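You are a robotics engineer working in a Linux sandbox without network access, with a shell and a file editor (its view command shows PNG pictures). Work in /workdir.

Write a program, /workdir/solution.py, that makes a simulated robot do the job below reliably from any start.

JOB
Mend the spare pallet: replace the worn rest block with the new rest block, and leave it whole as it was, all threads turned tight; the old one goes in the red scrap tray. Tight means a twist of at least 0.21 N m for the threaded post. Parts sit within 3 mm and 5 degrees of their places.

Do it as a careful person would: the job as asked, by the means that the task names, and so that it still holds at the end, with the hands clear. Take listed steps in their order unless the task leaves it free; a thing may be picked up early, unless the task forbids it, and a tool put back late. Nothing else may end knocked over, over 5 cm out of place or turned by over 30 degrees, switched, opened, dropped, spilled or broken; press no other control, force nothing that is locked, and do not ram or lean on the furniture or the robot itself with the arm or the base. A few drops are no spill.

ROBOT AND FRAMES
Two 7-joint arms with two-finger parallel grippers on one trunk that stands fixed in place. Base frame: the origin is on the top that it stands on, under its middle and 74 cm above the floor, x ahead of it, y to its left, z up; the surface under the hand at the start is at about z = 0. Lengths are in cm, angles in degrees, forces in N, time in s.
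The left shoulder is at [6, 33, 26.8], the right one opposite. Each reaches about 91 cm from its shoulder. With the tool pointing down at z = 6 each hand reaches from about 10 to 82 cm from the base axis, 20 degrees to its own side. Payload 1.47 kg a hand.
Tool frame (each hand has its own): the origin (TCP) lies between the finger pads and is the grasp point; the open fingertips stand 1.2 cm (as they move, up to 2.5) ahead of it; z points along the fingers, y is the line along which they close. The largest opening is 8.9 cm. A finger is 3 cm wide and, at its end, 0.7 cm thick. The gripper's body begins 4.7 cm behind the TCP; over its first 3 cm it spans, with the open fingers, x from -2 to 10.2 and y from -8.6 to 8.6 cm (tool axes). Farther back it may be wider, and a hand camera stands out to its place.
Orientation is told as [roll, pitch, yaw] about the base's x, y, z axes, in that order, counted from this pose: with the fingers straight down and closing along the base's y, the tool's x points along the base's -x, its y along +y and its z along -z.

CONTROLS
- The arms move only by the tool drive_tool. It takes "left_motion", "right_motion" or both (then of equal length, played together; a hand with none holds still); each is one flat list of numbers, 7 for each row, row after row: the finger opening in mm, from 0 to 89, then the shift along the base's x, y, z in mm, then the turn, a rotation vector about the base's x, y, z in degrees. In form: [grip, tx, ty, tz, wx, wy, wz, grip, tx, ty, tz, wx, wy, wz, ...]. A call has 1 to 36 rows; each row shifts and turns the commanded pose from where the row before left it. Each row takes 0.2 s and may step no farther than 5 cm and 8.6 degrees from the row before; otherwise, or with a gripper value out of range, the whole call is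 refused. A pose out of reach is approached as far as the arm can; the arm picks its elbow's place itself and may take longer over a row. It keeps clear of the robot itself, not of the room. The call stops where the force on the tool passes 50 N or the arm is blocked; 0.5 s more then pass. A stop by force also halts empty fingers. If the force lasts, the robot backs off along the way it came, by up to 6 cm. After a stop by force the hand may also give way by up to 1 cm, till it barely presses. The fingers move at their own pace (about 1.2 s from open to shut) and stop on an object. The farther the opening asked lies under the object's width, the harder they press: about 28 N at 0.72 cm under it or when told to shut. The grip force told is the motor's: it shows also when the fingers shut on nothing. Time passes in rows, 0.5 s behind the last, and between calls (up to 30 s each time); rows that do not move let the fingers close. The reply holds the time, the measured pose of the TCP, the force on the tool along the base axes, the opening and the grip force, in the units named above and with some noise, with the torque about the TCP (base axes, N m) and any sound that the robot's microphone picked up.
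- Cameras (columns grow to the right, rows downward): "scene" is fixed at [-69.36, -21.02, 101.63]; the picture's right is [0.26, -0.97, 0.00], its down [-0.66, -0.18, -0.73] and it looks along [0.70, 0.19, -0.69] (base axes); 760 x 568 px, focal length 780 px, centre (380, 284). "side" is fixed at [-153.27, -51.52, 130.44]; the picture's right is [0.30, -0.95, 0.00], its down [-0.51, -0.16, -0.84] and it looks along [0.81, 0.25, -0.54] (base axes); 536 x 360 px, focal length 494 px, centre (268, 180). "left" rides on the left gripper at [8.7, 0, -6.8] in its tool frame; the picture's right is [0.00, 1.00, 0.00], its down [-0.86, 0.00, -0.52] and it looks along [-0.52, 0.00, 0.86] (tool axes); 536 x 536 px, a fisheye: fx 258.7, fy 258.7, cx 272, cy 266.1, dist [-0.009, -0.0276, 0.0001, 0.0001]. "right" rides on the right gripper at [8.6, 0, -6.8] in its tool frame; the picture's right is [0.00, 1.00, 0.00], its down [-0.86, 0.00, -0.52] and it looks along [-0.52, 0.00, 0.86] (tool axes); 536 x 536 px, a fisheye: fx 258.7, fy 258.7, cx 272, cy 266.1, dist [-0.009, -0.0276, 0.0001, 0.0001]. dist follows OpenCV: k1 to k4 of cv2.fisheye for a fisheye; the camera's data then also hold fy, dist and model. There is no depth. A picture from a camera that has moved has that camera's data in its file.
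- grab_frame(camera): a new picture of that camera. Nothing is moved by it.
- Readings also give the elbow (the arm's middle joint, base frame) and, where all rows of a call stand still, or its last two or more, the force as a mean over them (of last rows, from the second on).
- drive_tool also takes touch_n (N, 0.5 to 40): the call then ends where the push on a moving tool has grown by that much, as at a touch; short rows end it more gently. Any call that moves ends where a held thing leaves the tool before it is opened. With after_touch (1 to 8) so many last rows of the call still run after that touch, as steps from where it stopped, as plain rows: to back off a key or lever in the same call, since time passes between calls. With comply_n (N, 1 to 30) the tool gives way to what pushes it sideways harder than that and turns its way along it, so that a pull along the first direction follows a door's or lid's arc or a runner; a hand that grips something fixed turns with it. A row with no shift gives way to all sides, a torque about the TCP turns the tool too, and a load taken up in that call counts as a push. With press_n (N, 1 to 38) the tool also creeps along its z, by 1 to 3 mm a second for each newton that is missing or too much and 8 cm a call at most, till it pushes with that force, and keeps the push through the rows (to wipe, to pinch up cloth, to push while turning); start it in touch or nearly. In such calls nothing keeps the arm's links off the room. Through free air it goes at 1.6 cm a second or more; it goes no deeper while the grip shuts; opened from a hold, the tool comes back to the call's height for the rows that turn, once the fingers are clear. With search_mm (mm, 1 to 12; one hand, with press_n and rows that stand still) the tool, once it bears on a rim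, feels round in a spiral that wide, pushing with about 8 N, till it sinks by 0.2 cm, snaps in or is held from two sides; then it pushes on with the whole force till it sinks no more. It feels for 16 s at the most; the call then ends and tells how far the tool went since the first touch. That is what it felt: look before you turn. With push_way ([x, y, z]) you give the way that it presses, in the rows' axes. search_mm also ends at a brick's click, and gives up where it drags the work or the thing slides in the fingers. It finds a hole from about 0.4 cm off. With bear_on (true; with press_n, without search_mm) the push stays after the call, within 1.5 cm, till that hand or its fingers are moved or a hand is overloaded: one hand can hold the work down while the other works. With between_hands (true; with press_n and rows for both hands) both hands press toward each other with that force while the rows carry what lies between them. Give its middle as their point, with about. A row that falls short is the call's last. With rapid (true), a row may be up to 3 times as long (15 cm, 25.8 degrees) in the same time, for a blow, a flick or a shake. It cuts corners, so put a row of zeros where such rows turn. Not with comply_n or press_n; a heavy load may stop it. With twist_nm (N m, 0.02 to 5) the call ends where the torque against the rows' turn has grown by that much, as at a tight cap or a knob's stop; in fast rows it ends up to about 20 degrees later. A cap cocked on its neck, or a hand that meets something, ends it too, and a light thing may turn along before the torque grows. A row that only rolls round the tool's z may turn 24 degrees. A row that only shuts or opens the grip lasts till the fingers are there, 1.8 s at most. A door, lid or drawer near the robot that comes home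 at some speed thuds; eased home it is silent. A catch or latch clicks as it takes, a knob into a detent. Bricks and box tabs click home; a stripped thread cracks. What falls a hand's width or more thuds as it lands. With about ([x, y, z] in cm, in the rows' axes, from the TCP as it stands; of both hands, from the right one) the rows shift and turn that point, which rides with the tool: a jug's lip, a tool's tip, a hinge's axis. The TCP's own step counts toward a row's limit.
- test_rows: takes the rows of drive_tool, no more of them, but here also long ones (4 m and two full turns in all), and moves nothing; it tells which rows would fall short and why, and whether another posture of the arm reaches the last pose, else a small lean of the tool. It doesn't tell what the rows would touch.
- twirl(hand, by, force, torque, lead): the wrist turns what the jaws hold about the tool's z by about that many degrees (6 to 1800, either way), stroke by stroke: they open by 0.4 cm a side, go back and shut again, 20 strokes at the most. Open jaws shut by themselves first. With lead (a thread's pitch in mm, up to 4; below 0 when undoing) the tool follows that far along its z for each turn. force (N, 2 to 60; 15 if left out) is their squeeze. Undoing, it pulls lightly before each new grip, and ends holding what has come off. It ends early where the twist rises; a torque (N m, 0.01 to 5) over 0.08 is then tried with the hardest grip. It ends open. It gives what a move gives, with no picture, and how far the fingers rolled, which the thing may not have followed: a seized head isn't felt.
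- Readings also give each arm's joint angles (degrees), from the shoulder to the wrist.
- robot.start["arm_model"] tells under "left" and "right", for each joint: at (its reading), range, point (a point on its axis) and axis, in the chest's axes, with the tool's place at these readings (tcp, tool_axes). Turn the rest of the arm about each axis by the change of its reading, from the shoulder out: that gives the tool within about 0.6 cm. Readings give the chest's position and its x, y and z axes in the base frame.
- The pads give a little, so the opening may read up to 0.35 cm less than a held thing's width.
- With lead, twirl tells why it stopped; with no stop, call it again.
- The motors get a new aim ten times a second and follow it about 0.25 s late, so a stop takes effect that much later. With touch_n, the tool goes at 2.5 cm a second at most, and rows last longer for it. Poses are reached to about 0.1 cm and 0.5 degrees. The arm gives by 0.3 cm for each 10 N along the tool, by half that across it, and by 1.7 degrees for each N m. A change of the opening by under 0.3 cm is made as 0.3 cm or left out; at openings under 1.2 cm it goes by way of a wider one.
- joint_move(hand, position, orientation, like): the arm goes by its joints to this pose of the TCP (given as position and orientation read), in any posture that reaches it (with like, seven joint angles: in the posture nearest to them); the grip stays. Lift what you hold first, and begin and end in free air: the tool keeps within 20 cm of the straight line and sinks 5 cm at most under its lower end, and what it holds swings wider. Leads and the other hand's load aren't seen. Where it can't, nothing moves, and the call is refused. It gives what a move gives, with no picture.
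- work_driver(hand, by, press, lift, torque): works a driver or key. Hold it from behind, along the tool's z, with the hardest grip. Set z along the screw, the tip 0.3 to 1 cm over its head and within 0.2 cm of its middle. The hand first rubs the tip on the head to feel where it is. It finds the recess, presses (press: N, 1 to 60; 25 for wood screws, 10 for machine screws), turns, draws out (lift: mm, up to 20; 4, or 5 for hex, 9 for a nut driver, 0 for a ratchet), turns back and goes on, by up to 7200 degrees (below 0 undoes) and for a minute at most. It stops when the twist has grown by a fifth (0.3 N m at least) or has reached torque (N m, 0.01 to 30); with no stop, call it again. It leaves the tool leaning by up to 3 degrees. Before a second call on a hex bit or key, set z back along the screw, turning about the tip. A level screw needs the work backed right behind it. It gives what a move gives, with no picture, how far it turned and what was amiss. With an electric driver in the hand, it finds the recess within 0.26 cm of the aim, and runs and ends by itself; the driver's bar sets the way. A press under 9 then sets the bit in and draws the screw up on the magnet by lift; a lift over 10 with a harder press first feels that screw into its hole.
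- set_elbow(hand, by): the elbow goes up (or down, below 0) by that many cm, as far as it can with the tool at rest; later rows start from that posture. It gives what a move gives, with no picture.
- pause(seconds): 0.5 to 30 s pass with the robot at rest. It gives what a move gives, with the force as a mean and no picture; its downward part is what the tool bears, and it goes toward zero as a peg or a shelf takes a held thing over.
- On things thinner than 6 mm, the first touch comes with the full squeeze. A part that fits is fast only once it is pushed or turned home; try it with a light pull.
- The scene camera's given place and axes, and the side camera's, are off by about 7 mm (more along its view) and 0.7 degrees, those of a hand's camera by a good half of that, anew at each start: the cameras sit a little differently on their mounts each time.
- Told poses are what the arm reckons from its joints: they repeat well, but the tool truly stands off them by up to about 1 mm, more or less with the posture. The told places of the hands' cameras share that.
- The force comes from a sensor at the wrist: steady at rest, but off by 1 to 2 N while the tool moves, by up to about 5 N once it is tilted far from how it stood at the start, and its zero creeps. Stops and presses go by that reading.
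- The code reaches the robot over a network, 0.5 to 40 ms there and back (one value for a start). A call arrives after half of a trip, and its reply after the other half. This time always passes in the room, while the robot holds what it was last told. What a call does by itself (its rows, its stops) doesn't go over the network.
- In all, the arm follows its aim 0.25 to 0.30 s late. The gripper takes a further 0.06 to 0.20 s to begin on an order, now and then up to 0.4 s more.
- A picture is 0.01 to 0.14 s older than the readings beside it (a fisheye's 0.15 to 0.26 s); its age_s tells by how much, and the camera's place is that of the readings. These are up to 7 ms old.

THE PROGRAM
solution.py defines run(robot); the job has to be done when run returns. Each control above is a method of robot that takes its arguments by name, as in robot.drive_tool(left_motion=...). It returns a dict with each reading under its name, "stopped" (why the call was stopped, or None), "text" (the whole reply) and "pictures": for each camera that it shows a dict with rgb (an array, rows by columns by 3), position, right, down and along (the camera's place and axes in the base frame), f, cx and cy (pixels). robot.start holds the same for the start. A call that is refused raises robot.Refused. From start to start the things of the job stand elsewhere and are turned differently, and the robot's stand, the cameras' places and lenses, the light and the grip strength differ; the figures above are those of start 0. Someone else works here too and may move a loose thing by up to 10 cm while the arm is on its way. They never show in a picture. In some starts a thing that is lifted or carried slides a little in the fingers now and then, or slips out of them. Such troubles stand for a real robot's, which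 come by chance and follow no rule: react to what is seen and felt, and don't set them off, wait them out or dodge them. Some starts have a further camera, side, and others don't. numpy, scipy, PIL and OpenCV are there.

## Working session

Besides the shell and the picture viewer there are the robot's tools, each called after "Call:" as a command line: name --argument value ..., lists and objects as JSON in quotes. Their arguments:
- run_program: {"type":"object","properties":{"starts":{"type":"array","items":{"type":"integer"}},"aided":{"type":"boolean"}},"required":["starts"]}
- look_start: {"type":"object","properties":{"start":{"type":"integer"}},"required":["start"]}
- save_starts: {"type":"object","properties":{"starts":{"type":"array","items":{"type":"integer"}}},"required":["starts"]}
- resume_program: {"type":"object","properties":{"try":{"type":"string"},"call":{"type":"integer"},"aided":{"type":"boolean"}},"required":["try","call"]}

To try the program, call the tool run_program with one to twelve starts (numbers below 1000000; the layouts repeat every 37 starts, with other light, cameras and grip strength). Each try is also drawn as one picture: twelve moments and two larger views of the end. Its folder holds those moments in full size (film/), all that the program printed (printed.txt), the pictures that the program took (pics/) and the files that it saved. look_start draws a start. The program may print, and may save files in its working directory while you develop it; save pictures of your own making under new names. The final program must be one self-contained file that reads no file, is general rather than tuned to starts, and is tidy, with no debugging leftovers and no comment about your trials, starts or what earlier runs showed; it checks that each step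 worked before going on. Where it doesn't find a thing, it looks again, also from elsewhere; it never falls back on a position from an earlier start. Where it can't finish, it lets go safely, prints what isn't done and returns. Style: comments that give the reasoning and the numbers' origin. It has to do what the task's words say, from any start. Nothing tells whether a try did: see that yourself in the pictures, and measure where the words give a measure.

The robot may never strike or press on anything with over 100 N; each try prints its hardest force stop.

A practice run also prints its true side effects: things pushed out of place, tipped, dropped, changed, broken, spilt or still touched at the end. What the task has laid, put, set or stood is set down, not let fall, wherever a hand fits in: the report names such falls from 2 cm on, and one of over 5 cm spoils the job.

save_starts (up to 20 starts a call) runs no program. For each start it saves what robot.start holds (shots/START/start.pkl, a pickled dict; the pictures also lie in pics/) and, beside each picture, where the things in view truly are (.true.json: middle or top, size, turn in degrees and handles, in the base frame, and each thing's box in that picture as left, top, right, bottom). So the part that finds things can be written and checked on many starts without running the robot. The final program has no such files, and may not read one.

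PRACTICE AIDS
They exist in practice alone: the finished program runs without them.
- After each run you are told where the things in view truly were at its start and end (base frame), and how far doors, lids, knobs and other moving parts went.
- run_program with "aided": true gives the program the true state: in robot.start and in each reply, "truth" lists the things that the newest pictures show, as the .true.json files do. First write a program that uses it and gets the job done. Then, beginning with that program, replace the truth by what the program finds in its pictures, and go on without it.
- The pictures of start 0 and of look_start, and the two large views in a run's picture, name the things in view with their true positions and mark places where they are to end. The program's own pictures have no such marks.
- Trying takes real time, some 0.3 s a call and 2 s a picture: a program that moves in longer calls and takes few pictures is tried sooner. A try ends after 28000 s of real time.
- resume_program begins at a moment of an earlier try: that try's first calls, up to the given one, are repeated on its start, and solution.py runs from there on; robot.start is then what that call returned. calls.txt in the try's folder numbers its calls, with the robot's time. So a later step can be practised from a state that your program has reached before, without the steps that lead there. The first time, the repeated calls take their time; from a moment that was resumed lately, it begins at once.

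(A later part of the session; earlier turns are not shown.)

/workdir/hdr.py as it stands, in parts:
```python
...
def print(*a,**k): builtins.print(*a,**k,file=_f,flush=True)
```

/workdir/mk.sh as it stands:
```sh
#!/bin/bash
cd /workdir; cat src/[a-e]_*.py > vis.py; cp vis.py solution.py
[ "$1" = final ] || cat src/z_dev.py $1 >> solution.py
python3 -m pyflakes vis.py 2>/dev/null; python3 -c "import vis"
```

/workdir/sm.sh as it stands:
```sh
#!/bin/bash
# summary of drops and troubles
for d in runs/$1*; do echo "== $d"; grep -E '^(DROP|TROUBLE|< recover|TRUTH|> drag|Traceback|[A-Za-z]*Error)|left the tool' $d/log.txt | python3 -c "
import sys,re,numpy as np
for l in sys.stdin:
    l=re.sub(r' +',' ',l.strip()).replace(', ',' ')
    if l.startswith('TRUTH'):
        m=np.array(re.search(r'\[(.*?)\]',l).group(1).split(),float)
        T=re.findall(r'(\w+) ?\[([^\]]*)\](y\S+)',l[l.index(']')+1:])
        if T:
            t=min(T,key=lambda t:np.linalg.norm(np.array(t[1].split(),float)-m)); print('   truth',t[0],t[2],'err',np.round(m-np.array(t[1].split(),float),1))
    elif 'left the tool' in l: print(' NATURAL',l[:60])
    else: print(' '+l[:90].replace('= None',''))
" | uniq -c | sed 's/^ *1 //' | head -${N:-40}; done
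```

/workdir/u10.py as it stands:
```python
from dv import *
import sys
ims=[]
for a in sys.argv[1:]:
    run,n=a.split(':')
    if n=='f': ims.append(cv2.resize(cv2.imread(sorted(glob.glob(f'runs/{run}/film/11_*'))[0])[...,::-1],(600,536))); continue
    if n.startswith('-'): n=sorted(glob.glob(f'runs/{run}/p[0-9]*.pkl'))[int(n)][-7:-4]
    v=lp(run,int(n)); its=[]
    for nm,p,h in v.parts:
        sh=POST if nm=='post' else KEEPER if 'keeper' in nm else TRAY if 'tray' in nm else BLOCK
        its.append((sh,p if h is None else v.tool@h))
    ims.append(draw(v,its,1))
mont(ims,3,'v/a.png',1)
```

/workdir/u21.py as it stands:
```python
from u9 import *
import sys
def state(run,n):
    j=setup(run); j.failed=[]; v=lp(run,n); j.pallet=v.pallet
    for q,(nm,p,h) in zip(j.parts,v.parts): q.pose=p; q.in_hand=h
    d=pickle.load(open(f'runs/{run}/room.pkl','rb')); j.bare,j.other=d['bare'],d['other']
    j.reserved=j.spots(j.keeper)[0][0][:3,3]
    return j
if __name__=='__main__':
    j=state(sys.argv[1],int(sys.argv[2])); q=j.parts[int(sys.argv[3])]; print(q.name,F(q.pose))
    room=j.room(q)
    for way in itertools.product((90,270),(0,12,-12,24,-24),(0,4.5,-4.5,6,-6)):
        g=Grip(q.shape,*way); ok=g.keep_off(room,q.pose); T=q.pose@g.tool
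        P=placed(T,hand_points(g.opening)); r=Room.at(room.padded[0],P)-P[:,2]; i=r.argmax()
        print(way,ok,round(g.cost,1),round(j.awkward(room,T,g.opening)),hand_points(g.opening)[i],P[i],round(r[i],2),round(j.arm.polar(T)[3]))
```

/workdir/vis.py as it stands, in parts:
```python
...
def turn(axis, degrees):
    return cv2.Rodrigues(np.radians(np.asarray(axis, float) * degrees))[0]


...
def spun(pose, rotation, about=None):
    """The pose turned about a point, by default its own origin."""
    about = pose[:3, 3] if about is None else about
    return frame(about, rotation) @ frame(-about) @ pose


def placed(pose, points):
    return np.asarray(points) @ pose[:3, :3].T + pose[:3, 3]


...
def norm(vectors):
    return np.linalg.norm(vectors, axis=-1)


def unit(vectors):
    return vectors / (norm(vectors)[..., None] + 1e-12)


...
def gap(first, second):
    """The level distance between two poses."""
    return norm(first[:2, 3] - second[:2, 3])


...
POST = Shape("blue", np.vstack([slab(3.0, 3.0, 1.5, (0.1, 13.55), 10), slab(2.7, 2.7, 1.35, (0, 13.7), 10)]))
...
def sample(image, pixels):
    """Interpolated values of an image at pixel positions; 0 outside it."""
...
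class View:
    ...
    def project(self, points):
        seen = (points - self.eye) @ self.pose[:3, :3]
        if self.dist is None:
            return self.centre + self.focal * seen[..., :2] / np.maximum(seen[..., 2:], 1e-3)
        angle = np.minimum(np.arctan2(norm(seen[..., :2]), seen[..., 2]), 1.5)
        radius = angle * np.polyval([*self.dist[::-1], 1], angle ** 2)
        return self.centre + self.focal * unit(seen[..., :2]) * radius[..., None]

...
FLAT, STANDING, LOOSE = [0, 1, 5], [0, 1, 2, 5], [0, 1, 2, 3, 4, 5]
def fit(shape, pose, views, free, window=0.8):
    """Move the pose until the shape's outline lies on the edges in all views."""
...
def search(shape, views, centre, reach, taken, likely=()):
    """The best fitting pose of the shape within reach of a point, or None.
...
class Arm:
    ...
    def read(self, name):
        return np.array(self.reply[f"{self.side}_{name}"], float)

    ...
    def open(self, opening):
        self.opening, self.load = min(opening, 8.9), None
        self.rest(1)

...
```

```bash
cd /workdir && cat mkd.sh x_drop.py | head -60; ./mkd.sh 777 "(0.45,0.45,0.75,0.3,0.35,0.75)"; tail -32 solution.py | head -5
```

```text
#!/bin/bash
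(echo "SEED=$1; PROB=$2"; cat x_drop.py) > x_tmp.py; ./mk.sh x_tmp.py

_P=dict(zip(('take post','take the keeper','put the worn','put the new','put the keeper','screw post'),PROB))
def _travel(self, goal, part=None):
    if not hasattr(self,'_rng'):
        self._rng=np.random.default_rng(int(abs(self.robot.start['left_position'][0]*1000+self.new.pose[0,3]*100))+SEED); self._seen=set()
    key=next((k for k in _P if self.step.startswith(k)),None) if part else None
    if key is None or self.step in self._seen: return _travel0(self,goal,part)
    self._seen.add(self.step)
    if self._rng.random()>_P[key]: return _travel0(self,goal,part)
    share=self._rng.uniform(0.1,0.9); route=self.find_route(goal,part)
    if not route: return _travel0(self,goal,part)
    a=self.arm; o,l=a.opening,a.load; rows0=a.rows
    def rows(poses):
        r=rows0(poses)
        if norm((poses[-1]-end)[:3,3])<1e-6:
            for i in range(max(len(poses)-4,0),len(poses)): r[7*i]=(l+0.35)*10
        return r
    route=route[:max(int(len(route)*share),2)]; end=route[-1]
    a.load=None; a.rows=rows
    try: a.follow(route,1.6)
    finally: del a.rows
    LOG('DROP',key,round(share,2),_fmt(a.pose@part.in_hand))
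    a.rest(2); a.load=l
    if not a.holds(): raise Trouble('it slipped out of the fingers')
    _travel0(self,goal,part)
_travel0=Job.travel; Job.travel=_travel

_follow = Arm.follow
def _f2(self, *a):
    _follow(self, *a); LOG('drift', (self.pose - self.aim)[:3, 3], turn_between(self.aim, self.pose))
Arm.follow = _f2
```

Call:
run_program --starts '[260,261,262,263,264,265,266,267,268,269,258,253]' --aided true

```text
start 260: the program ran to its end; ended at 958 s after 647 calls; force stops 0; side effects: none; picture: runs/057_start260/film.png
truly, at the start (base frame, cm): new rest block middle [10.3, 16.8, 3.3], turned 101.0 degrees; keeper plate middle [27.0, 29.6, 4.1], turned -135.0 degrees; threaded post middle [31.3, 33.8, 11.5], turned -135.0 degrees; threaded post middle [22.8, 25.3, 11.5], turned -135.0 degrees; worn rest block middle [27.0, 29.6, 5.7], turned -135.0 degrees; red scrap tray top [18.4, -3.4, 0.4], turned -115.0 degrees; post stand middle [42.4, 43.8, 1.5], turned -138.0 degrees; spare pallet middle [30.7, 25.8, 3.0], turned -135.0 degrees
truly, at the end (base frame, cm): new rest block middle [27.3, 29.6, 5.7], turned -134.0 degrees; keeper plate middle [27.4, 29.6, 4.1], turned -134.0 degrees; threaded post middle [31.5, 33.9, 11.4], turned -77.0 degrees; threaded post middle [23.2, 25.3, 11.4], turned -166.0 degrees; worn rest block middle [18.2, -3.6, 3.7], turned 155.0 degrees; red scrap tray top [18.3, -3.5, 0.4], turned -115.0 degrees; spare pallet middle [31.1, 25.9, 3.0], turned -134.0 degrees; post stand middle [42.4, 43.8, 1.5], turned -138.0 degrees; leaflet middle [55.1, 9.2, 13.3], turned -134.0 degrees; scrap tray middle [18.3, -3.5, 2.5], turned -115.0 degrees
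Trouble to take post 1 off: the arm fell short.
Trouble to put the worn block in the tray: it slipped out of the fingers.
Trouble to put the new block on: it slipped out of the fingers.
Trouble to screw post 1 on: it sits too far askew in the fingers to be turned.
Trouble to screw post 2 on: it slipped out of the fingers.
The pallet is mended.

start 261: the program ran to its end; ended at 1021 s after 698 calls; force stops 0; side effects: none; picture: runs/057_start261/film.png
truly, at the start (base frame, cm): new rest block middle [1.7, 11.8, 3.3], turned 100.0 degrees; keeper plate middle [27.0, 22.5, 4.1], turned -135.0 degrees; threaded post middle [31.3, 26.7, 11.5], turned -135.0 degrees; threaded post middle [22.8, 18.2, 11.5], turned -135.0 degrees; worn rest block middle [27.0, 22.5, 5.7], turned -135.0 degrees; red scrap tray top [16.0, -8.1, 0.4], turned -106.0 degrees; post stand middle [37.3, 44.5, 1.5], turned -166.0 degrees
truly, at the end (base frame, cm): new rest block middle [26.9, 22.7, 5.7], turned -135.0 degrees; keeper plate middle [27.0, 22.7, 4.1], turned -135.0 degrees; threaded post middle [31.2, 26.9, 11.4], turned -171.0 degrees; threaded post middle [22.6, 18.5, 11.4], turned 143.0 degrees; worn rest block middle [16.1, -7.9, 3.7], turned -46.0 degrees; red scrap tray top [16.0, -8.1, 0.4], turned -106.0 degrees; spare pallet middle [30.6, 18.9, 3.0], turned -136.0 degrees; post stand middle [37.3, 44.5, 1.5], turned -166.0 degrees; leaflet middle [58.1, 4.4, 13.3], turned -137.0 degrees; scrap tray middle [16.0, -8.1, 2.5], turned -106.0 degrees
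Trouble to put the worn block in the tray: it slipped out of the fingers.
Trouble to put the worn block in the tray: the hand could not get round it.
Trouble to put the new block on: it slipped out of the fingers.
Trouble to screw post 1 on: it is not where it was.
Trouble to screw post 1 on: the arm was stopped: stopped in row 6 (left hand): the held thing left the tool; the commanded pose is now the measured one.
Trouble to screw post 2 on: the arm fell short.
The pallet is mended.

start 262: the program ran to its end; ended at 940 s after 659 calls; force stops 0; side effects: sp post on the floor; picture: runs/057_start262/film.png
truly, at the start (base frame, cm): new rest block middle [12.5, 11.2, 3.3], turned 59.0 degrees; keeper plate middle [27.0, 29.6, 4.1], turned -135.0 degrees; threaded post middle [31.3, 33.8, 11.5], turned -135.0 degrees; threaded post middle [22.8, 25.3, 11.5], turned -135.0 degrees; worn rest block middle [27.0, 29.6, 5.7], turned -135.0 degrees; red scrap tray top [16.8, -5.9, 0.4], turned -138.0 degrees; post stand middle [44.7, 45.8, 1.5], turned -115.0 degrees; spare pallet middle [30.7, 25.8, 3.0], turned -135.0 degrees
truly, at the end (base frame, cm): new rest block middle [27.0, 29.6, 5.7], turned 45.0 degrees; keeper plate middle [27.1, 29.6, 4.1], turned -135.0 degrees; threaded post middle [31.2, 33.8, 11.5], turned -36.0 degrees; threaded post middle [-32.1, 27.6, -72.5], turned 12.0 degrees; worn rest block middle [14.8, -7.3, 3.7], turned 102.0 degrees; red scrap tray top [15.0, -7.2, 0.4], turned -138.0 degrees
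Trouble to take post 2 off: it slipped out of the fingers.
Trouble to put the worn block in the tray: it slipped out of the fingers.
Trouble to put the worn block in the tray: the hand could not get round it.
Trouble to put the new block on: the arm fell short.
Trouble to put the new block on: it slipped out of the fingers.
Trouble to put the new block on: it slipped out of the fingers.
Trouble to put the keeper plate back: it slipped out of the fingers.
Trouble to screw post 1 on: it sits too far askew in the fingers to be turned.
Trouble to screw post 2 on: it slipped out of the fingers.
Not done: screw post 2 on, and all after it (the post is nowhere to be seen).

start 263: the program ran to its end; ended at 730 s after 1992 calls; force stops 0; side effects: none; picture: runs/057_start263/film.png
truly, at the start (base frame, cm): new rest block middle [9.6, 21.2, 3.3], turned -133.0 degrees; keeper plate middle [27.0, 22.5, 4.1], turned -135.0 degrees; threaded post middle [31.3, 26.7, 11.5], turned -135.0 degrees; threaded post middle [22.8, 18.2, 11.5], turned -135.0 degrees; worn rest block middle [27.0, 22.5, 5.7], turned -135.0 degrees; red scrap tray top [13.0, -11.8, 0.4], turned -165.0 degrees; post stand middle [45.6, 42.4, 1.5], turned -109.0 degrees; spare pallet middle [30.7, 18.8, 3.0], turned -135.0 degrees; scrap tray middle [13.0, -11.8, 2.5], turned -165.0 degrees
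truly, at the end (base frame, cm): new rest block middle [27.0, 22.5, 5.7], turned -135.0 degrees; keeper plate middle [27.0, 22.5, 4.1], turned -136.0 degrees; threaded post middle [12.5, 32.8, 1.5], turned -164.0 degrees; threaded post middle [17.0, 2.5, 6.9], turned -119.0 degrees; worn rest block middle [1.6, -11.4, 3.7], turned 35.0 degrees; red scrap tray top [1.6, -11.6, 0.4], turned -175.0 degrees; spare pallet middle [30.7, 18.8, 3.0], turned -135.0 degrees
Trouble to put the worn block in the tray: it is not where it was.
Trouble to put the new block on: it slipped out of the fingers.
Trouble to put the new block on: the hand could not get round it.
Trouble to put the keeper plate back: it slipped out of the fingers.
Trouble to put the keeper plate back: it slipped out of the fingers.
Trouble to put the keeper plate back: the hand could not get round it.
Trouble to screw post 1 on: the arm fell short.
Trouble to screw post 1 on: the arm finds no way there.
Trouble to screw post 1 on: the arm finds no way there.
Trouble to screw post 1 on: the arm finds no way there.
Trouble to screw post 1 on: the arm finds no way there.
Trouble to screw post 1 on: the arm finds no way there.
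Trouble to screw post 1 on: the arm finds no way there.
Trouble to screw post 1 on: the arm finds no way there.
Trouble to screw post 1 on: the arm finds no way there.
Not done: screw post 1 on, and all after it (the arm finds no way there).

start 264: the program ran to its end; ended at 817 s after 545 calls; force stops 0; side effects: none; picture: runs/057_start264/film.png
truly, at the start (base frame, cm): new rest block middle [28.9, -39.8, 3.3], turned -77.0 degrees; keeper plate middle [27.0, -22.5, 4.1], turned -45.0 degrees; threaded post middle [22.8, -18.2, 11.5], turned -45.0 degrees; threaded post middle [31.3, -26.7, 11.5], turned -45.0 degrees; worn rest block middle [27.0, -22.5, 5.7], turned -45.0 degrees; red scrap tray top [53.6, -39.4, 0.4], turned -62.0 degrees; leaflet middle [59.7, 2.0, 13.3], turned -45.0 degrees; scrap tray middle [53.6, -39.4, 2.5], turned -62.0 degrees; spare pallet middle [30.7, -18.8, 3.0], turned -45.0 degrees; post stand middle [13.3, -5.6, 1.5], turned -51.0 degrees
truly, at the end (base frame, cm): new rest block middle [27.0, -22.5, 5.7], turned -45.0 degrees; keeper plate middle [27.0, -22.5, 4.1], turned -45.0 degrees; threaded post middle [22.8, -18.3, 11.4], turned -4.0 degrees; threaded post middle [31.3, -26.8, 11.4], turned 1.0 degrees; worn rest block middle [52.3, -39.4, 3.7], turned -2.0 degrees; red scrap tray top [53.6, -39.4, 0.4], turned -62.0 degrees; spare pallet middle [30.7, -18.8, 3.0], turned -45.0 degrees; post stand middle [13.3, -5.6, 1.5], turned -51.0 degrees; scrap tray middle [53.6, -39.4, 2.5], turned -62.0 degrees; leaflet middle [59.7, 2.0, 13.3], turned -45.0 degrees
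Trouble to take post 2 off: it slipped out of the fingers.
Trouble to take the keeper plate off: it slipped out of the fingers.
Trouble to put the keeper plate back: it slipped out of the fingers.
Trouble to screw post 1 on: it slipped out of the fingers.
The pallet is mended.

start 265: the program ran to its end; ended at 1068 s after 719 calls; force stops 0; side effects: none; picture: runs/057_start265/film.png
truly, at the start (base frame, cm): new rest block middle [11.6, 20.7, 3.3], turned 130.0 degrees; keeper plate middle [27.0, 22.5, 4.1], turned -135.0 degrees; threaded post middle [31.3, 26.7, 11.5], turned -135.0 degrees; threaded post middle [22.8, 18.2, 11.5], turned -135.0 degrees; worn rest block middle [27.0, 22.5, 5.7], turned -135.0 degrees; red scrap tray top [12.9, -8.7, 0.4], turned -153.0 degrees; leaflet middle [51.5, 2.2, 13.3], turned -121.0 degrees; post stand middle [49.7, 37.5, 1.5], turned -163.0 degrees
truly, at the end (base frame, cm): new rest block middle [27.0, 22.6, 5.7], turned -135.0 degrees; keeper plate middle [27.0, 22.6, 4.1], turned -135.0 degrees; threaded post middle [31.2, 26.8, 11.4], turned 149.0 degrees; threaded post middle [22.7, 18.4, 11.4], turned 86.0 degrees; worn rest block middle [11.4, -9.6, 3.7], turned 115.0 degrees; red scrap tray top [11.6, -9.4, 0.4], turned -155.0 degrees; spare pallet middle [30.6, 18.9, 3.0], turned -135.0 degrees; leaflet middle [51.6, 2.2, 13.3], turned -121.0 degrees; post stand middle [49.9, 37.6, 1.5], turned -164.0 degrees; scrap tray middle [11.6, -9.4, 2.5], turned -155.0 degrees
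Trouble to take post 1 off: it slipped out of the fingers.
Trouble to take post 2 off: it slipped out of the fingers.
Trouble to take post 2 off: it slipped out of the fingers.
Trouble to put the worn block in the tray: it slipped out of the fingers.
Trouble to put the worn block in the tray: it is not where it was.
Trouble to put the new block on: it slipped out of the fingers.
Trouble to put the keeper plate back: it slipped out of the fingers.
Trouble to screw post 1 on: it slipped out of the fingers.
Trouble to screw post 2 on: it sits too far askew in the fingers to be turned.
The pallet is mended.

start 266: the program ran to its end; ended at 2192 s after 874 calls; force stops 0; side effects: none; picture: runs/057_start266/film.png
truly, at the start (base frame, cm): new rest block middle [27.2, -50.9, 3.3], turned 143.0 degrees; keeper plate middle [27.0, -29.6, 4.1], turned -45.0 degrees; threaded post middle [22.8, -25.3, 11.5], turned -45.0 degrees; threaded post middle [31.3, -33.8, 11.5], turned -45.0 degrees; worn rest block middle [27.0, -29.6, 5.7], turned -45.0 degrees; red scrap tray top [51.7, -44.5, 0.4], turned -11.0 degrees; leaflet middle [49.0, -3.8, 13.3], turned -49.0 degrees; scrap tray middle [51.7, -44.5, 2.5], turned -11.0 degrees; spare pallet middle [30.7, -25.8, 3.0], turned -45.0 degrees; post stand middle [13.7, -12.9, 1.5], turned -42.0 degrees
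truly, at the end (base frame, cm): new rest block middle [27.0, -29.6, 5.7], turned 135.0 degrees; keeper plate middle [27.0, -29.6, 4.1], turned -45.0 degrees; threaded post middle [22.8, -25.3, 11.5], turned 1.0 degrees; threaded post middle [27.2, -45.6, 6.9], turned -116.0 degrees; worn rest block middle [51.7, -44.6, 3.7], turned -71.0 degrees; red scrap tray top [51.7, -44.5, 0.4], turned -11.0 degrees; spare pallet middle [30.7, -25.8, 3.0], turned -45.0 degrees; scrap tray middle [51.7, -44.5, 2.5], turned -11.0 degrees
Trouble to screw post 1 on: it sits too far askew in the fingers to be turned.
Trouble to screw post 2 on: it slipped out of the fingers.
Trouble to screw post 2 on: it does not go home.
Trouble to screw post 2 on: it does not go home.
Trouble to screw post 2 on: it does not go home.
Trouble to screw post 2 on: it does not go home.
Trouble to screw post 2 on: it does not go home.
Trouble to screw post 2 on: it does not go home.
Trouble to screw post 2 on: it does not go home.
Trouble to screw post 2 on: it does not go home.
Not done: screw post 2 on, and all after it (it does not go home).

start 267: the program ran to its end; ended at 894 s after 572 calls; force stops 0; side effects: none; picture: runs/057_start267/film.png
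truly, at the start (base frame, cm): new rest block middle [27.6, -50.8, 3.3], turned 81.0 degrees; keeper plate middle [27.0, -29.6, 4.1], turned -45.0 degrees; threaded post middle [22.8, -25.3, 11.5], turned -45.0 degrees; threaded post middle [31.3, -33.8, 11.5], turned -45.0 degrees; worn rest block middle [27.0, -29.6, 5.7], turned -45.0 degrees; red scrap tray top [57.8, -42.7, 0.4], turned -24.0 degrees; leaflet middle [45.4, -7.1, 13.3], turned -47.0 degrees; spare pallet middle [30.7, -25.8, 3.0], turned -45.0 degrees; scrap tray middle [57.8, -42.7, 2.5], turned -24.0 degrees; post stand middle [9.8, -12.5, 1.5], turned -62.0 degrees
truly, at the end (base frame, cm): new rest block middle [27.0, -29.7, 5.7], turned 135.0 degrees; keeper plate middle [27.1, -29.7, 4.1], turned -45.0 degrees; threaded post middle [22.8, -25.5, 11.4], turned -48.0 degrees; threaded post middle [31.3, -34.0, 11.4], turned -141.0 degrees; worn rest block middle [57.8, -42.8, 3.7], turned 126.0 degrees; red scrap tray top [57.8, -42.7, 0.4], turned -24.0 degrees; spare pallet middle [30.7, -26.0, 3.0], turned -45.0 degrees; leaflet middle [45.4, -7.1, 13.3], turned -47.0 degrees; post stand middle [9.8, -12.5, 1.5], turned -62.0 degrees; scrap tray middle [57.8, -42.7, 2.5], turned -24.0 degrees
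Trouble to put the worn block in the tray: it slipped out of the fingers.
Trouble to put the worn block in the tray: it is not where it was.
Trouble to screw post 1 on: it slipped out of the fingers.
Trouble to screw post 2 on: it slipped out of the fingers.
The pallet is mended.

start 268: the program ran to its end; ended at 739 s after 493 calls; force stops 0; side effects: none; picture: runs/057_start268/film.png
truly, at the start (base frame, cm): new rest block middle [0.5, 16.1, 3.3], turned -3.0 degrees; keeper plate middle [27.0, 29.6, 4.1], turned -135.0 degrees; threaded post middle [31.3, 33.8, 11.5], turned -135.0 degrees; threaded post middle [22.8, 25.3, 11.5], turned -135.0 degrees; worn rest block middle [27.0, 29.6, 5.7], turned -135.0 degrees; red scrap tray top [16.2, -4.8, 0.4], turned -147.0 degrees; post stand middle [44.1, 45.2, 1.5], turned -98.0 degrees; spare pallet middle [30.7, 25.8, 3.0], turned -135.0 degrees
truly, at the end (base frame, cm): new rest block middle [27.0, 29.6, 5.7], turned -135.0 degrees; keeper plate middle [27.0, 29.6, 4.1], turned -135.0 degrees; threaded post middle [31.2, 33.8, 11.4], turned -122.0 degrees; threaded post middle [22.7, 25.3, 11.4], turned -163.0 degrees; worn rest block middle [14.8, -5.7, 3.7], turned 149.0 degrees; red scrap tray top [14.9, -5.6, 0.4], turned -151.0 degrees; spare pallet middle [30.7, 25.9, 3.0], turned -135.0 degrees; post stand middle [44.1, 45.2, 1.5], turned -98.0 degrees; leaflet middle [54.4, 6.8, 13.3], turned -121.0 degrees
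Trouble to put the worn block in the tray: it slipped out of the fingers.
The pallet is mended.

start 269: the program ran to its end; ended at 879 s after 577 calls; force stops 0; side effects: none; picture: runs/057_start269/film.png
truly, at the start (base frame, cm): new rest block middle [33.3, -47.0, 3.3], turned 52.0 degrees; keeper plate middle [27.0, -22.5, 4.1], turned -45.0 degrees; threaded post middle [22.8, -18.2, 11.5], turned -45.0 degrees; threaded post middle [31.3, -26.7, 11.5], turned -45.0 degrees; worn rest block middle [27.0, -22.5, 5.7], turned -45.0 degrees; red scrap tray top [51.5, -34.6, 0.4], turned -65.0 degrees; scrap tray middle [51.5, -34.6, 2.5], turned -65.0 degrees; leaflet middle [58.7, -3.6, 13.3], turned -40.0 degrees; spare pallet middle [30.7, -18.8, 3.0], turned -45.0 degrees; post stand middle [15.7, -1.2, 1.5], turned -75.0 degrees
truly, at the end (base frame, cm): new rest block middle [27.0, -22.5, 5.7], turned 135.0 degrees; keeper plate middle [27.0, -22.4, 4.1], turned -45.0 degrees; threaded post middle [22.8, -18.2, 11.4], turned -73.0 degrees; threaded post middle [31.2, -26.7, 11.4], turned 126.0 degrees; worn rest block middle [51.2, -34.5, 3.7], turned -5.0 degrees; red scrap tray top [51.5, -34.6, 0.4], turned -65.0 degrees; spare pallet middle [30.7, -18.8, 3.0], turned -45.0 degrees; post stand middle [15.7, -1.2, 1.5], turned -75.0 degrees; scrap tray middle [51.5, -34.6, 2.5], turned -65.0 degrees; leaflet middle [58.7, -3.6, 13.3], turned -40.0 degrees
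Trouble to put the keeper plate back: it slipped out of the fingers.
Trouble to put the keeper plate back: the hand could not get round it.
Trouble to screw post 1 on: it slipped out of the fingers.
Trouble to screw post 2 on: it slipped out of the fingers.
The pallet is mended.

start 258: the program ran to its end; ended at 883 s after 610 calls; force stops 0; side effects: none; picture: runs/057_start258/film.png
truly, at the start (base frame, cm): new rest block middle [11.0, 8.9, 3.3], turned -113.0 degrees; keeper plate middle [27.0, 22.5, 4.1], turned -135.0 degrees; threaded post middle [31.3, 26.7, 11.5], turned -135.0 degrees; threaded post middle [22.8, 18.2, 11.5], turned -135.0 degrees; worn rest block middle [27.0, 22.5, 5.7], turned -135.0 degrees; red scrap tray top [13.7, -9.7, 0.4], turned -142.0 degrees; post stand middle [49.0, 29.4, 1.5], turned -139.0 degrees
truly, at the end (base frame, cm): new rest block middle [27.0, 22.4, 5.7], turned -135.0 degrees; keeper plate middle [27.1, 22.4, 4.1], turned -135.0 degrees; threaded post middle [31.3, 26.7, 11.4], turned 3.0 degrees; threaded post middle [22.8, 18.2, 11.4], turned 49.0 degrees; worn rest block middle [13.6, -9.7, 3.7], turned -51.0 degrees; red scrap tray top [13.7, -9.7, 0.4], turned -142.0 degrees; spare pallet middle [30.7, 18.7, 3.0], turned -135.0 degrees; post stand middle [49.0, 29.4, 1.5], turned -139.0 degrees; leaflet middle [56.8, 0.1, 13.3], turned -146.0 degrees; scrap tray middle [13.7, -9.7, 2.5], turned -142.0 degrees
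Trouble to take post 1 off: it slipped out of the fingers.
Trouble to put the worn block in the tray: it slipped out of the fingers.
Trouble to put the keeper plate back: the arm was stopped: stopped in row 7 (left hand): the held thing left the tool; the commanded pose is now the measured one.
Trouble to screw post 1 on: it slipped out of the fingers.
Trouble to screw post 2 on: it slipped out of the fingers.
The pallet is mended.

start 253: the program ran to its end; ended at 890 s after 612 calls; force stops 0; side effects: none; picture: runs/057_start253/film.png
truly, at the start (base frame, cm): new rest block middle [9.8, 9.7, 3.3], turned 164.0 degrees; keeper plate middle [23.5, 26.0, 4.1], turned -135.0 degrees; threaded post middle [27.7, 30.3, 11.5], turned -135.0 degrees; threaded post middle [19.2, 21.8, 11.5], turned -135.0 degrees; worn rest block middle [23.5, 26.0, 5.7], turned -135.0 degrees; red scrap tray top [15.7, -6.4, 0.4], turned -148.0 degrees; post stand middle [32.7, 49.0, 1.5], turned -126.0 degrees; spare pallet middle [27.2, 22.3, 3.0], turned -135.0 degrees
truly, at the end (base frame, cm): new rest block middle [23.4, 26.0, 5.7], turned -135.0 degrees; keeper plate middle [23.4, 26.0, 4.1], turned -135.0 degrees; threaded post middle [27.7, 30.3, 11.4], turned 157.0 degrees; threaded post middle [19.2, 21.8, 11.4], turned -179.0 degrees; worn rest block middle [15.7, -6.7, 3.7], turned 122.0 degrees; red scrap tray top [15.7, -6.4, 0.4], turned -148.0 degrees; spare pallet middle [27.2, 22.3, 3.0], turned -135.0 degrees; post stand middle [32.7, 49.0, 1.5], turned -126.0 degrees; leaflet middle [57.2, 9.3, 13.3], turned -144.0 degrees; scrap tray middle [15.7, -6.4, 2.5], turned -148.0 degrees
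Trouble to take post 1 off: it slipped out of the fingers.
Trouble to put the worn block in the tray: it slipped out of the fingers.
Trouble to screw post 1 on: it slipped out of the fingers.
The pallet is mended.
```

```bash
cd /workdir; for s in 260 262 265 266; do echo == $s; awk '/^> attempt screw/{p=1} p' runs/057_start$s/log.txt | grep -B14 -m1 'TROUBLE it sits' | grep -E 'choose|sight_load|take|fit_on|TROUBLE' | cut -c1-230;  awk '/^> attempt screw/{p=1} p' runs/057_start$s/log.txt | grep -E '^< choose|TROUBLE it sits' | head -4 | cut -c1-200; done
```

```text
== 260
> fit_on <post [53.8  34.41  0.  ]y-179.9t0.0 hand [ 0.02 -0.07 11.77]y-179.9t179.8> [31.08 33.74  4.6 ]y-48.5t0.0
< sight_load <post [53.8  34.41  0.  ]y-179.9t0.0 hand [ 1.55 -0.24 13.53]y-179.9t179.8> = view  
TROUBLE it sits too far askew in the fingers to be turned
< choose <post [53.75 34.45  0.  ]y-179.9t0.0> = (<grip w3.0 [ 0.   0.  11.7] lean0 c0.0> [31.08 33.74  4.6 ]y-165.3t0.0)  
TROUBLE it sits too far askew in the fingers to be turned
< choose <post [29.93 34.74  7.89]y-48.6t0.1 hand [ 1.56 -0.19 13.44]y-179.9t179.8> = (<grip w3.0 [ 1.59  0.15 13.44] lean0 c0.0> [53.81 34.52  0.  ]y-150.0t0.0)  
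< choose <post [53.84 34.53  0.  ]y-149.7t0.0> = (<grip w3.0 [ 0.   0.  11.7] lean0 c0.0> [31.08 33.74  4.6 ]y-135.3t0.0)  
== 262
< take <post [44.92 16.54  0.  ]y149.9t0.0 hand [-0.06  0.12 11.79]y-179.9t179.7> = None  
> fit_on <post [44.92 16.54  0.  ]y149.9t0.0 hand [-0.06  0.12 11.79]y-179.9t179.7> [31.19 33.82  4.6 ]y-48.0t0.0
< sight_load <post [44.92 16.54  0.  ]y149.9t0.0 hand [-0.77 -0.19 13.17]y-179.9t171.4> = view  
TROUBLE it sits too far askew in the fingers to be turned
< choose <post [44.84 16.65  0.  ]y149.9t0.0> = (<grip w3.0 [ 0.   0.  11.7] lean0 c0.0> [31.19 33.82  4.6 ]y165.0t0.0)  
TROUBLE it sits too far askew in the fingers to be turned
< choose <post [31.44 33.1   8.17]y-48.1t8.4 hand [-0.74 -0.17 13.17]y-179.9t171.4> = (<grip w3.0 [ 1.23  0.19 13.13] lean9 c0.0> [46.95 18.57  0.  ]y-180.0t0.0)  
< choose <post [47.11 18.55  0.  ]y179.9t0.0> = (<grip w3.0 [ 0.   0.  11.7] lean0 c0.0> [31.19 33.82  4.6 ]y-165.0t0.0)  
== 265
> fit_on <post [27.82 -4.4   0.  ]y60.1t0.0 hand [-0.15 -0.08 11.62]y-120.4t179.7> [22.75 18.29  4.6 ]y-151.0t0.0
< sight_load <post [27.82 -4.4   0.  ]y60.1t0.0 hand [-1.95  0.1  15.05]y-120.0t172.9> = view  
TROUBLE it sits too far askew in the fingers to be turned
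< choose <post [35.01 55.5   0.  ]y90.0t0.0> = (<grip w3.0 [ 0.   0.  11.7] lean0 c0.0> [31.23 26.78  4.6 ]y45.0t0.0)  
< choose <post [31.47 38.55  0.  ]y0.0t0.0> = (<grip w3.0 [ 0.   0.  11.7] lean0 c0.0> [31.23 26.78  4.6 ]y-15.0t0.0)  
< choose <post [27.85 -4.38  0.  ]y60.1t0.0> = (<grip w3.0 [ 0.   0.  11.7] lean0 c0.0> [22.75 18.29  4.6 ]y75.0t0.0)  
TROUBLE it sits too far askew in the fingers to be turned
== 266
> fit_on <post [22.98 -1.75  0.  ]y-119.7t0.0 hand [-0.07 -0.05 11.73]y179.9t179.9> [ 22.73 -25.37   4.6 ]y-25.7t0.0
< sight_load <post [22.98 -1.75  0.  ]y-119.7t0.0 hand [ 2.18 -0.73 15.34]y-179.8t174.3> = view  
TROUBLE it sits too far askew in the fingers to be turned
< choose <post [23.   -1.68  0.  ]y-119.7t0.0> = (<grip w3.0 [ 0.   0.  11.7] lean0 c0.0> [ 22.73 -25.37   4.6 ]y-164.9t0.0)  
TROUBLE it sits too far askew in the fingers to be turned
< choose <post [ 20.45 -25.03   5.95]y-26.2t6.1 hand [ 2.11 -0.71 15.4 ]y-179.8t174.3> = (<grip w3.0 [ 0.8  -0.09 15.54] lean6 c0.0> [21.98 -1.61 -0.  ]y-90.0t0.0)  
< choose <post [22.03 -1.6  -0.  ]y-90.1t0.0> = (<grip w3.0 [ 0.   0.  11.7] lean0 c0.0> [ 22.73 -25.37   4.6 ]y-134.9t0.0)  
```

```bash
cd /workdir && for s in 262 263 266; do N=60 ./sm.sh 057_start$s | cut -c1-110; done
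```

```text
== runs/057_start262
 DROP take post 0.34 [40.64 34.17 5.32]y-135.1t0.1
 NATURAL #139 t224.8 n28 [25.2 23.53 22.1] [-0.4 0.2 -75.8] F [0.8 -0
 TROUBLE it slipped out of the fingers
   truth thre y-12.0t0 err [-0.1  0.  -0. ]
 < recover <post [22.67 25.33 5.14]y-136.3t0.0>  cpu2.1
 DROP put the worn 0.58 [27.05 7.08 6.91]y-176.7t0.3
 TROUBLE it slipped out of the fingers
   truth worn y170.0t100 err [-0.1 -0.   0. ]
 < recover <worn block [27.35 4.26 2.82]y169.6t100.4>  cpu2.1
 TROUBLE the hand could not get round it
 DROP put the new 0.88 [26.69 27.35 7.34]y39.0t0.2
      2  TROUBLE the arm fell short
   truth new y41.0t17 err [-0.1  0.   0.1]
 < recover <new block [26.17 27.44 3.22]y40.7t16.5>  cpu3.0
 NATURAL #345 t500.8 n24 [33.28 25.58 12.36] [-14.9 0.0 -137.0] F [0.
 TROUBLE it slipped out of the fingers
   truth new y43.0t15 err [-0. -0. -0.]
 < recover <new block [27.45 27.91 3.09]y43.0t14.5>  cpu2.6
 NATURAL #392 t559.8 n24 [44.58 27.73 11.66] [0.0 -0.2 -120.5] F [0.8
 TROUBLE it slipped out of the fingers
   truth new y66.0t0 err [-0.1 -0.1  0. ]
 < recover <new block [48.9 25.55 0. ]y66.3t0.0>  cpu2.9
 DROP put the keeper 0.68 [28.13 34.76 10.58]y-148.8t0.0
 TROUBLE it slipped out of the fingers
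   truth keep y-136.0t16 err [-0.   0.1 -0.3]
 < recover <keeper plate [26.95 39.03 0.41]y-136.3t9.0>  cpu2.3
 DROP screw post 0.86 [31.22 31.41 10.24]y-83.0t0.4
 TROUBLE it sits too far askew in the fingers to be turned
 DROP screw post 0.87 [22.39 24.66 10.3 ]y-105.9t0.2
 TROUBLE it slipped out of the fingers
== runs/057_start263
 DROP put the worn 0.8 [21.1 -9.93 6.87]y141.5t3.1
 TROUBLE it is not where it was
   truth thre y-119.0t0 err [-15.3 -14.   -4.4]
 < recover <scrap tray [ 1.74 -11.5 0. ]y4.9t0.0>  cpu1.0
 DROP put the new 0.81 [18.37 -6.04 14.72]y70.2t0.3
 TROUBLE it slipped out of the fingers
   truth new y-147.0t100 err [ 0.1 -0.   0.1]
 < recover <new block [ 23.23 -11.11 2.91]y32.8t100.8>  cpu2.2
 TROUBLE the hand could not get round it
 NATURAL #406 t515.9 n18 [29.57 32.25 11.98] [0.0 0.4 -145.8] F [0.3 
 TROUBLE it slipped out of the fingers
   truth keep y-140.0t16 err [ 0.2  0.  -0.7]
 < recover <keeper plate [29.65 34.54 0. ]y-140.5t0.0>  cpu1.5
 NATURAL #433 t550.1 n11 [27.35 39.62 5.75] [0.2 -0.1 -131.7] F [0.6 
 TROUBLE it slipped out of the fingers
   truth keep y-138.0t0 err [0.2 0.  0. ]
 < recover <keeper plate [29.56 35.33 0. ]y-138.3t0.0>  cpu2.0
 TROUBLE the hand could not get round it
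 DROP screw post 0.8 [31.78 28.48 7.35]y-108.3t0.4
      2  TROUBLE the arm fell short
   truth thre y-164.0t90 err [ 0.1  0.1 -0.1]
 < recover <post [14.41 26.31 1.29]y-74.7t89.0>  cpu1.7
 > drag <post [14.41 26.31 1.29]y-74.7t89.0>
 TROUBLE the arm finds no way there
 > drag <post [14.41 26.31 1.29]y-74.7t89.0>
 TROUBLE the arm finds no way there
 > drag <post [14.41 26.31 1.29]y-74.7t89.0>
 TROUBLE the arm finds no way there
 > drag <post [14.41 26.31 1.29]y-74.7t89.0>
 TROUBLE the arm finds no way there
 > drag <post [14.41 26.31 1.29]y-74.7t89.0>
 TROUBLE the arm finds no way there
 > drag <post [14.41 26.31 1.29]y-74.7t89.0>
 TROUBLE the arm finds no way there
 > drag <post [14.41 26.31 1.29]y-74.7t89.0>
 TROUBLE the arm finds no way there
 > drag <post [14.41 26.31 1.29]y-74.7t89.0>
 TROUBLE the arm finds no way there
== runs/057_start266
 DROP screw post 0.68 [ 19.42 -20.51 6.04]y-72.7t0.3
 TROUBLE it sits too far askew in the fingers to be turned
 DROP screw post 0.36 [ 31.87 -24.77 9.42]y-179.9t0.1
 TROUBLE it slipped out of the fingers
   truth thre y-55.0t41 err [-0.  -0.1 -0.1]
 < recover <post [ 26.92 -30.8 13.79]y-134.8t138.9>  cpu2.3
      8  TROUBLE it does not go home
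```

```bash
cd /workdir && grep -A22 '> find_bore' runs/057_start266/log.txt | grep -v test_rows | cut -c1-200; n=$(grep -A22 '> find_bore' runs/057_start266/log.txt | grep picture | tr -d ' #' | sed 's/picture//' | head -2); echo $n; python3 u10.py $(for k in $n; do echo 057_start266:$k; done) 057_start266:-1
```

```text
> find_bore <post [ 33.26 -24.41   3.45]y45.2t41.1>
  #348 t558.6 n24 [31.85, -15.1, 11.36] [0.0, -0.4, 164.8] F [0.02, -0.68, 0.08] T -0.03 w 1.95 0.1 q [2, -23, 34, 157, 19, 45, 36] e [-2, -30, 56] 
drift [-0.03 -0.   -0.21] [ 0.1   0.39 -0.44]
  #349 picture
  #351 t562.5 n16 [22.08, -29.46, 22.23] [-0.1, -0.5, 74.9] F [-0.39, -0.93, 0.04] T -0.03 w 1.95 0.1 q [-13, -74, 16, 164, 16, 89, 96] e [-20, -25, 40] 
  #352 ELBOW t563.5 [22.09, -29.46, 22.21] [0.0, -0.6, 74.9] q [2, -71, 6, 164, 6, 86, 109] e [-20.09, -33.6, 41.21] None t: 563.5 left_position: [28.97, 32.96, 35.94] left_orientation: [0.1, 0.1, 50.
drift [-0.    0.03 -0.23] [ 0.58 -0.15 -0.34]
  #353 picture
< find_bore <post [ 26.92 -30.8   13.79]y-134.8t138.9> = None  
TRUTH [ 30.09 -27.61   8.62] new [27.0, -29.6, 5.7]y135.0t0 keep[27.0, -29.7, 4.1]y-45.0t0 thre[22.8, -25.3, 11.5]y1.0t0 thre[30.1, -27.5, 8.7]y-55.0t41 worn[51.7, -44.6, 3.7]y-71.0t0
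< recover <post [ 26.92 -30.8   13.79]y-134.8t138.9> = None  cpu2.3
> run_in <post [ 26.92 -30.8   13.79]y-134.8t138.9>
< choose <post [ 26.92 -30.8   13.79]y-134.8t138.9> = (<grip w3.0 [ 0.   0.  10.1] lean90 c2.0> [ 29.98 -48.61   0.  ]y30.0t0.0)  
> take <post [ 26.92 -30.8   13.79]y-134.8t138.9> <grip w3.0 [ 0.   0.  10.1] lean90 c2.0>
  #356 t565.4 n1 [22.09, -29.46, 22.23] [-0.1, -0.5, 74.9] F [-0.24, -0.72, 0.29] T -0.02 w 4.36 0.0 q [2, -71, 6, 164, 6, 86, 109] e [-20, -34, 41] 
  #358 t570.8 n24 [35.3, -22.41, 10.57] [0.5, -49.4, -135.4] F [0.36, -0.55, -0.43] T -0.09 w 4.36 0.1 q [20, 20, 10, 118, -14, 91, -8] e [20, -27, 53] 
drift [-0.01 -0.07 -0.2 ] [-0.55  0.09 -0.26]
  #359 picture
349 353
```

View /workdir/v/a.png

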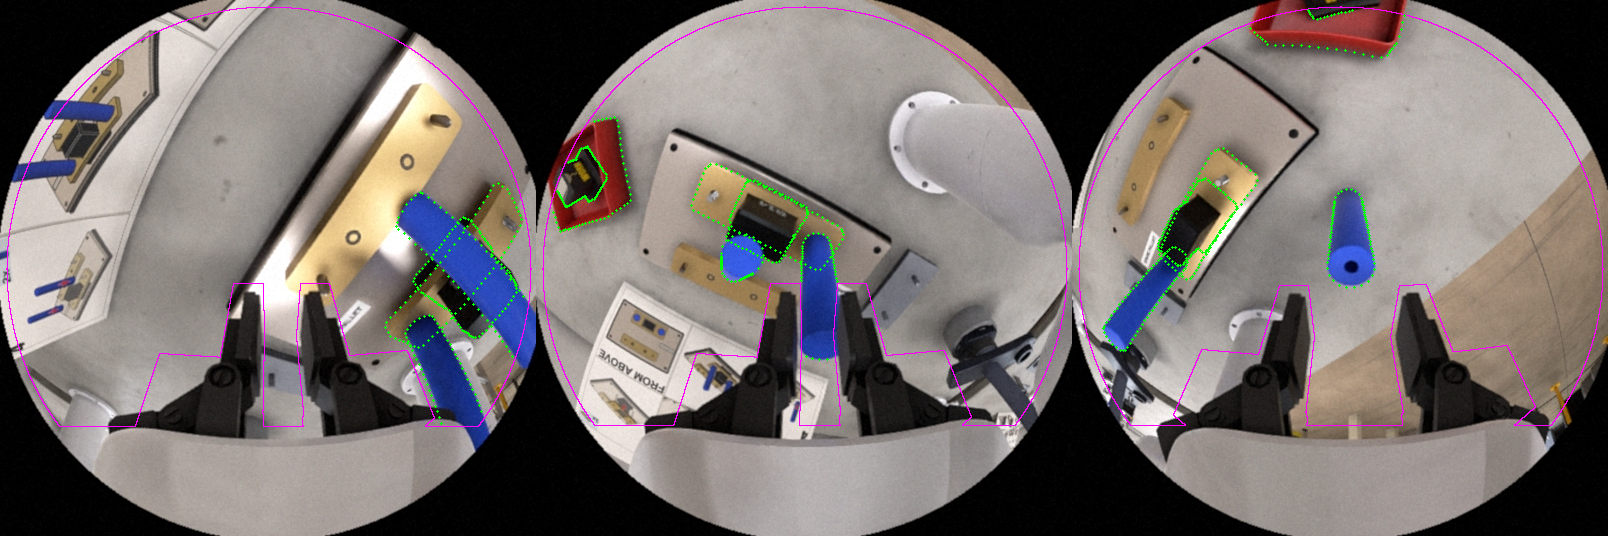

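```bash
cd /workdir && cat > u34.py <<'E'
from u21 import *
import re
for f in sorted(glob.glob('runs/04[4-9]*/log.txt')+glob.glob('runs/05*/log.txt')):
    L=open(f).read().split('\n'); run=f[5:-8]
    for i,l in enumerate(L):
        if l.startswith('> find_bore'):
            ns=[]
            for k in L[i+1:i+60]:
                if k.endswith(' picture'): ns.append(int(k.split()[0][1:]))
                if k.startswith('< find_bore'): break
            m=np.array(re.search(r'\[(.*?)\]',l).group(1).split(),float)
            out=[]
            for n in ns:
                v=lp(run,n); P=[p for nm,p,h in v.parts if nm=='post' and norm(p[:3,3]-m)<0.05]
                if not P: continue
                p=P[0]; ends=[p,spun(p,turn(p[:3,1],180),placed(p,POST.middle))]
                e=min(ends,key=lambda e:gap(e,v.pose))
                a=np.radians(np.arange(0,360,30)); ring=np.c_[np.cos(a),np.sin(a),0*a]
                fac=unit(v.eye-e[:3,3])@-e[:3,2]
                e=fit(POST,e,[v],FLAT); mid,rim=sample(v.tone[...,2],v.project(placed(e,[0.2*ring,0.95*ring])))
                out.append(f'facing {fac:.2f} shade {mid.mean()/np.median(rim):.2f}')
            print(run,l[-12:],out)
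E
python3 u34.py
```

```text
044_start141 ]y86.2t88.0> ['facing 0.51 shade 0.97']
044_start141 y176.4t89.9> ['facing 0.54 shade 1.01', 'facing 0.55 shade 0.32']
044_start141 y-81.9t88.6> ['facing 0.53 shade 1.02']
044_start146 y108.9t75.4> ['facing 0.32 shade 1.00', 'facing 0.82 shade 0.45']
044_start147 y-84.9t89.5> ['facing 0.55 shade 0.39']
044_start148 -125.8t75.1> ['facing 0.28 shade 1.03', 'facing 0.81 shade 0.40']
044_start148 y163.9t89.5> ['facing 0.55 shade 1.01', 'facing 0.57 shade 0.51']
044_start148 y163.7t89.5> ['facing 0.54 shade 1.00', 'facing 0.57 shade 0.54']
044_start149 6]y7.0t89.0> ['facing 0.31 shade 0.82', 'facing 0.58 shade 1.02']
044_start150 y-82.1t89.4> ['facing 0.55 shade 0.41']
046_start152 ]y35.1t73.5> ['facing 0.25 shade 0.99', 'facing 0.83 shade 0.43']
046_start154 y-94.1t88.3> ['facing 0.52 shade 0.49']
046_start154 y110.6t89.8> ['facing 0.55 shade 0.66']
046_start154 y110.5t89.5> ['facing 0.53 shade 0.59']
046_start154 y110.5t89.6> ['facing 0.53 shade 0.59']
046_start154 y-69.3t89.4> ['facing 0.53 shade 0.69']
046_start154 y-69.5t89.5> ['facing 0.53 shade 0.81']
046_start154 y113.3t89.5> ['facing 0.54 shade 1.00', 'facing 0.57 shade 0.35']
046_start154 y117.8t89.6> ['facing 0.54 shade 1.01', 'facing 0.57 shade 0.35']
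046_start157 ]y44.3t74.4> ['facing 0.28 shade 0.95', 'facing 0.82 shade 0.38']
046_start157 y141.8t89.8> ['facing 0.54 shade 0.99', 'facing 0.56 shade 0.36']
046_start163 y-43.9t79.7> ['facing 0.15 shade 1.06', 'facing 0.74 shade 0.77']
047_start154 y110.7t89.5> ['facing 0.54 shade 0.73']
047_start154 y-59.9t89.8> ['facing 0.54 shade 0.79']
053_start164 ]y76.4t89.9> ['facing 0.49 shade 1.04', 'facing 0.54 shade 0.85']
053_start164 ]y76.4t89.9> ['facing 0.49 shade 1.00', 'facing 0.56 shade 0.95']
053_start164 ]y76.4t89.9> ['facing 0.54 shade 1.03', 'facing 0.55 shade 1.04']
053_start164 ]y82.3t89.8> ['facing 0.55 shade 0.81', 'facing 0.55 shade 0.98']
053_start165 y-35.9t89.7> ['facing 0.53 shade 1.05', 'facing 0.54 shade 0.66']
053_start166 ]y43.8t81.6> ['facing 0.45 shade 1.00', 'facing 0.73 shade 0.57']
053_start167 y-71.7t89.9> ['facing 0.54 shade 0.64']
053_start167 -128.8t89.7> ['facing 0.52 shade 1.23', 'facing 0.37 shade 0.98']
053_start167 y117.8t89.9> ['facing 0.60 shade 0.66']
053_start168 -101.4t89.6> ['facing 0.42 shade 1.04']
053_start169 ]y47.0t75.0> ['facing 0.31 shade 0.94', 'facing 0.82 shade 0.38']
053_start170 y175.4t88.3> ['facing 0.51 shade 0.72', 'facing 0.58 shade 1.00']
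053_start171 -128.7t89.2> ['facing 0.55 shade 1.02', 'facing 0.58 shade 0.58']
053_start171 y-28.7t89.7> ['facing 0.56 shade 0.73']
053_start173 -130.5t89.8> ['facing 0.56 shade 0.60']
057_start260 y-31.1t89.2> ['facing 0.53 shade 0.97', 'facing 0.55 shade 0.33']
057_start261 y-92.1t89.2> ['facing 0.54 shade 0.50']
057_start261 -149.6t89.9> ['facing 0.57 shade 0.98', 'facing 0.56 shade 0.46']
057_start261 ]y57.2t68.8> ['facing 0.93 shade 1.11']
057_start263 y-74.7t89.0> ['facing 0.53 shade 0.62']
057_start265 ]y83.2t89.9> ['facing 0.53 shade 0.96', 'facing 0.52 shade 0.29']
057_start265 -177.5t88.9> ['facing 0.52 shade 0.88', 'facing 0.36 shade 1.03']
057_start265 -104.7t89.7> ['facing 0.53 shade 0.69']
057_start266 ]y45.2t41.1> ['facing -0.24 shade 1.12', 'facing 0.99 shade 1.01']
```

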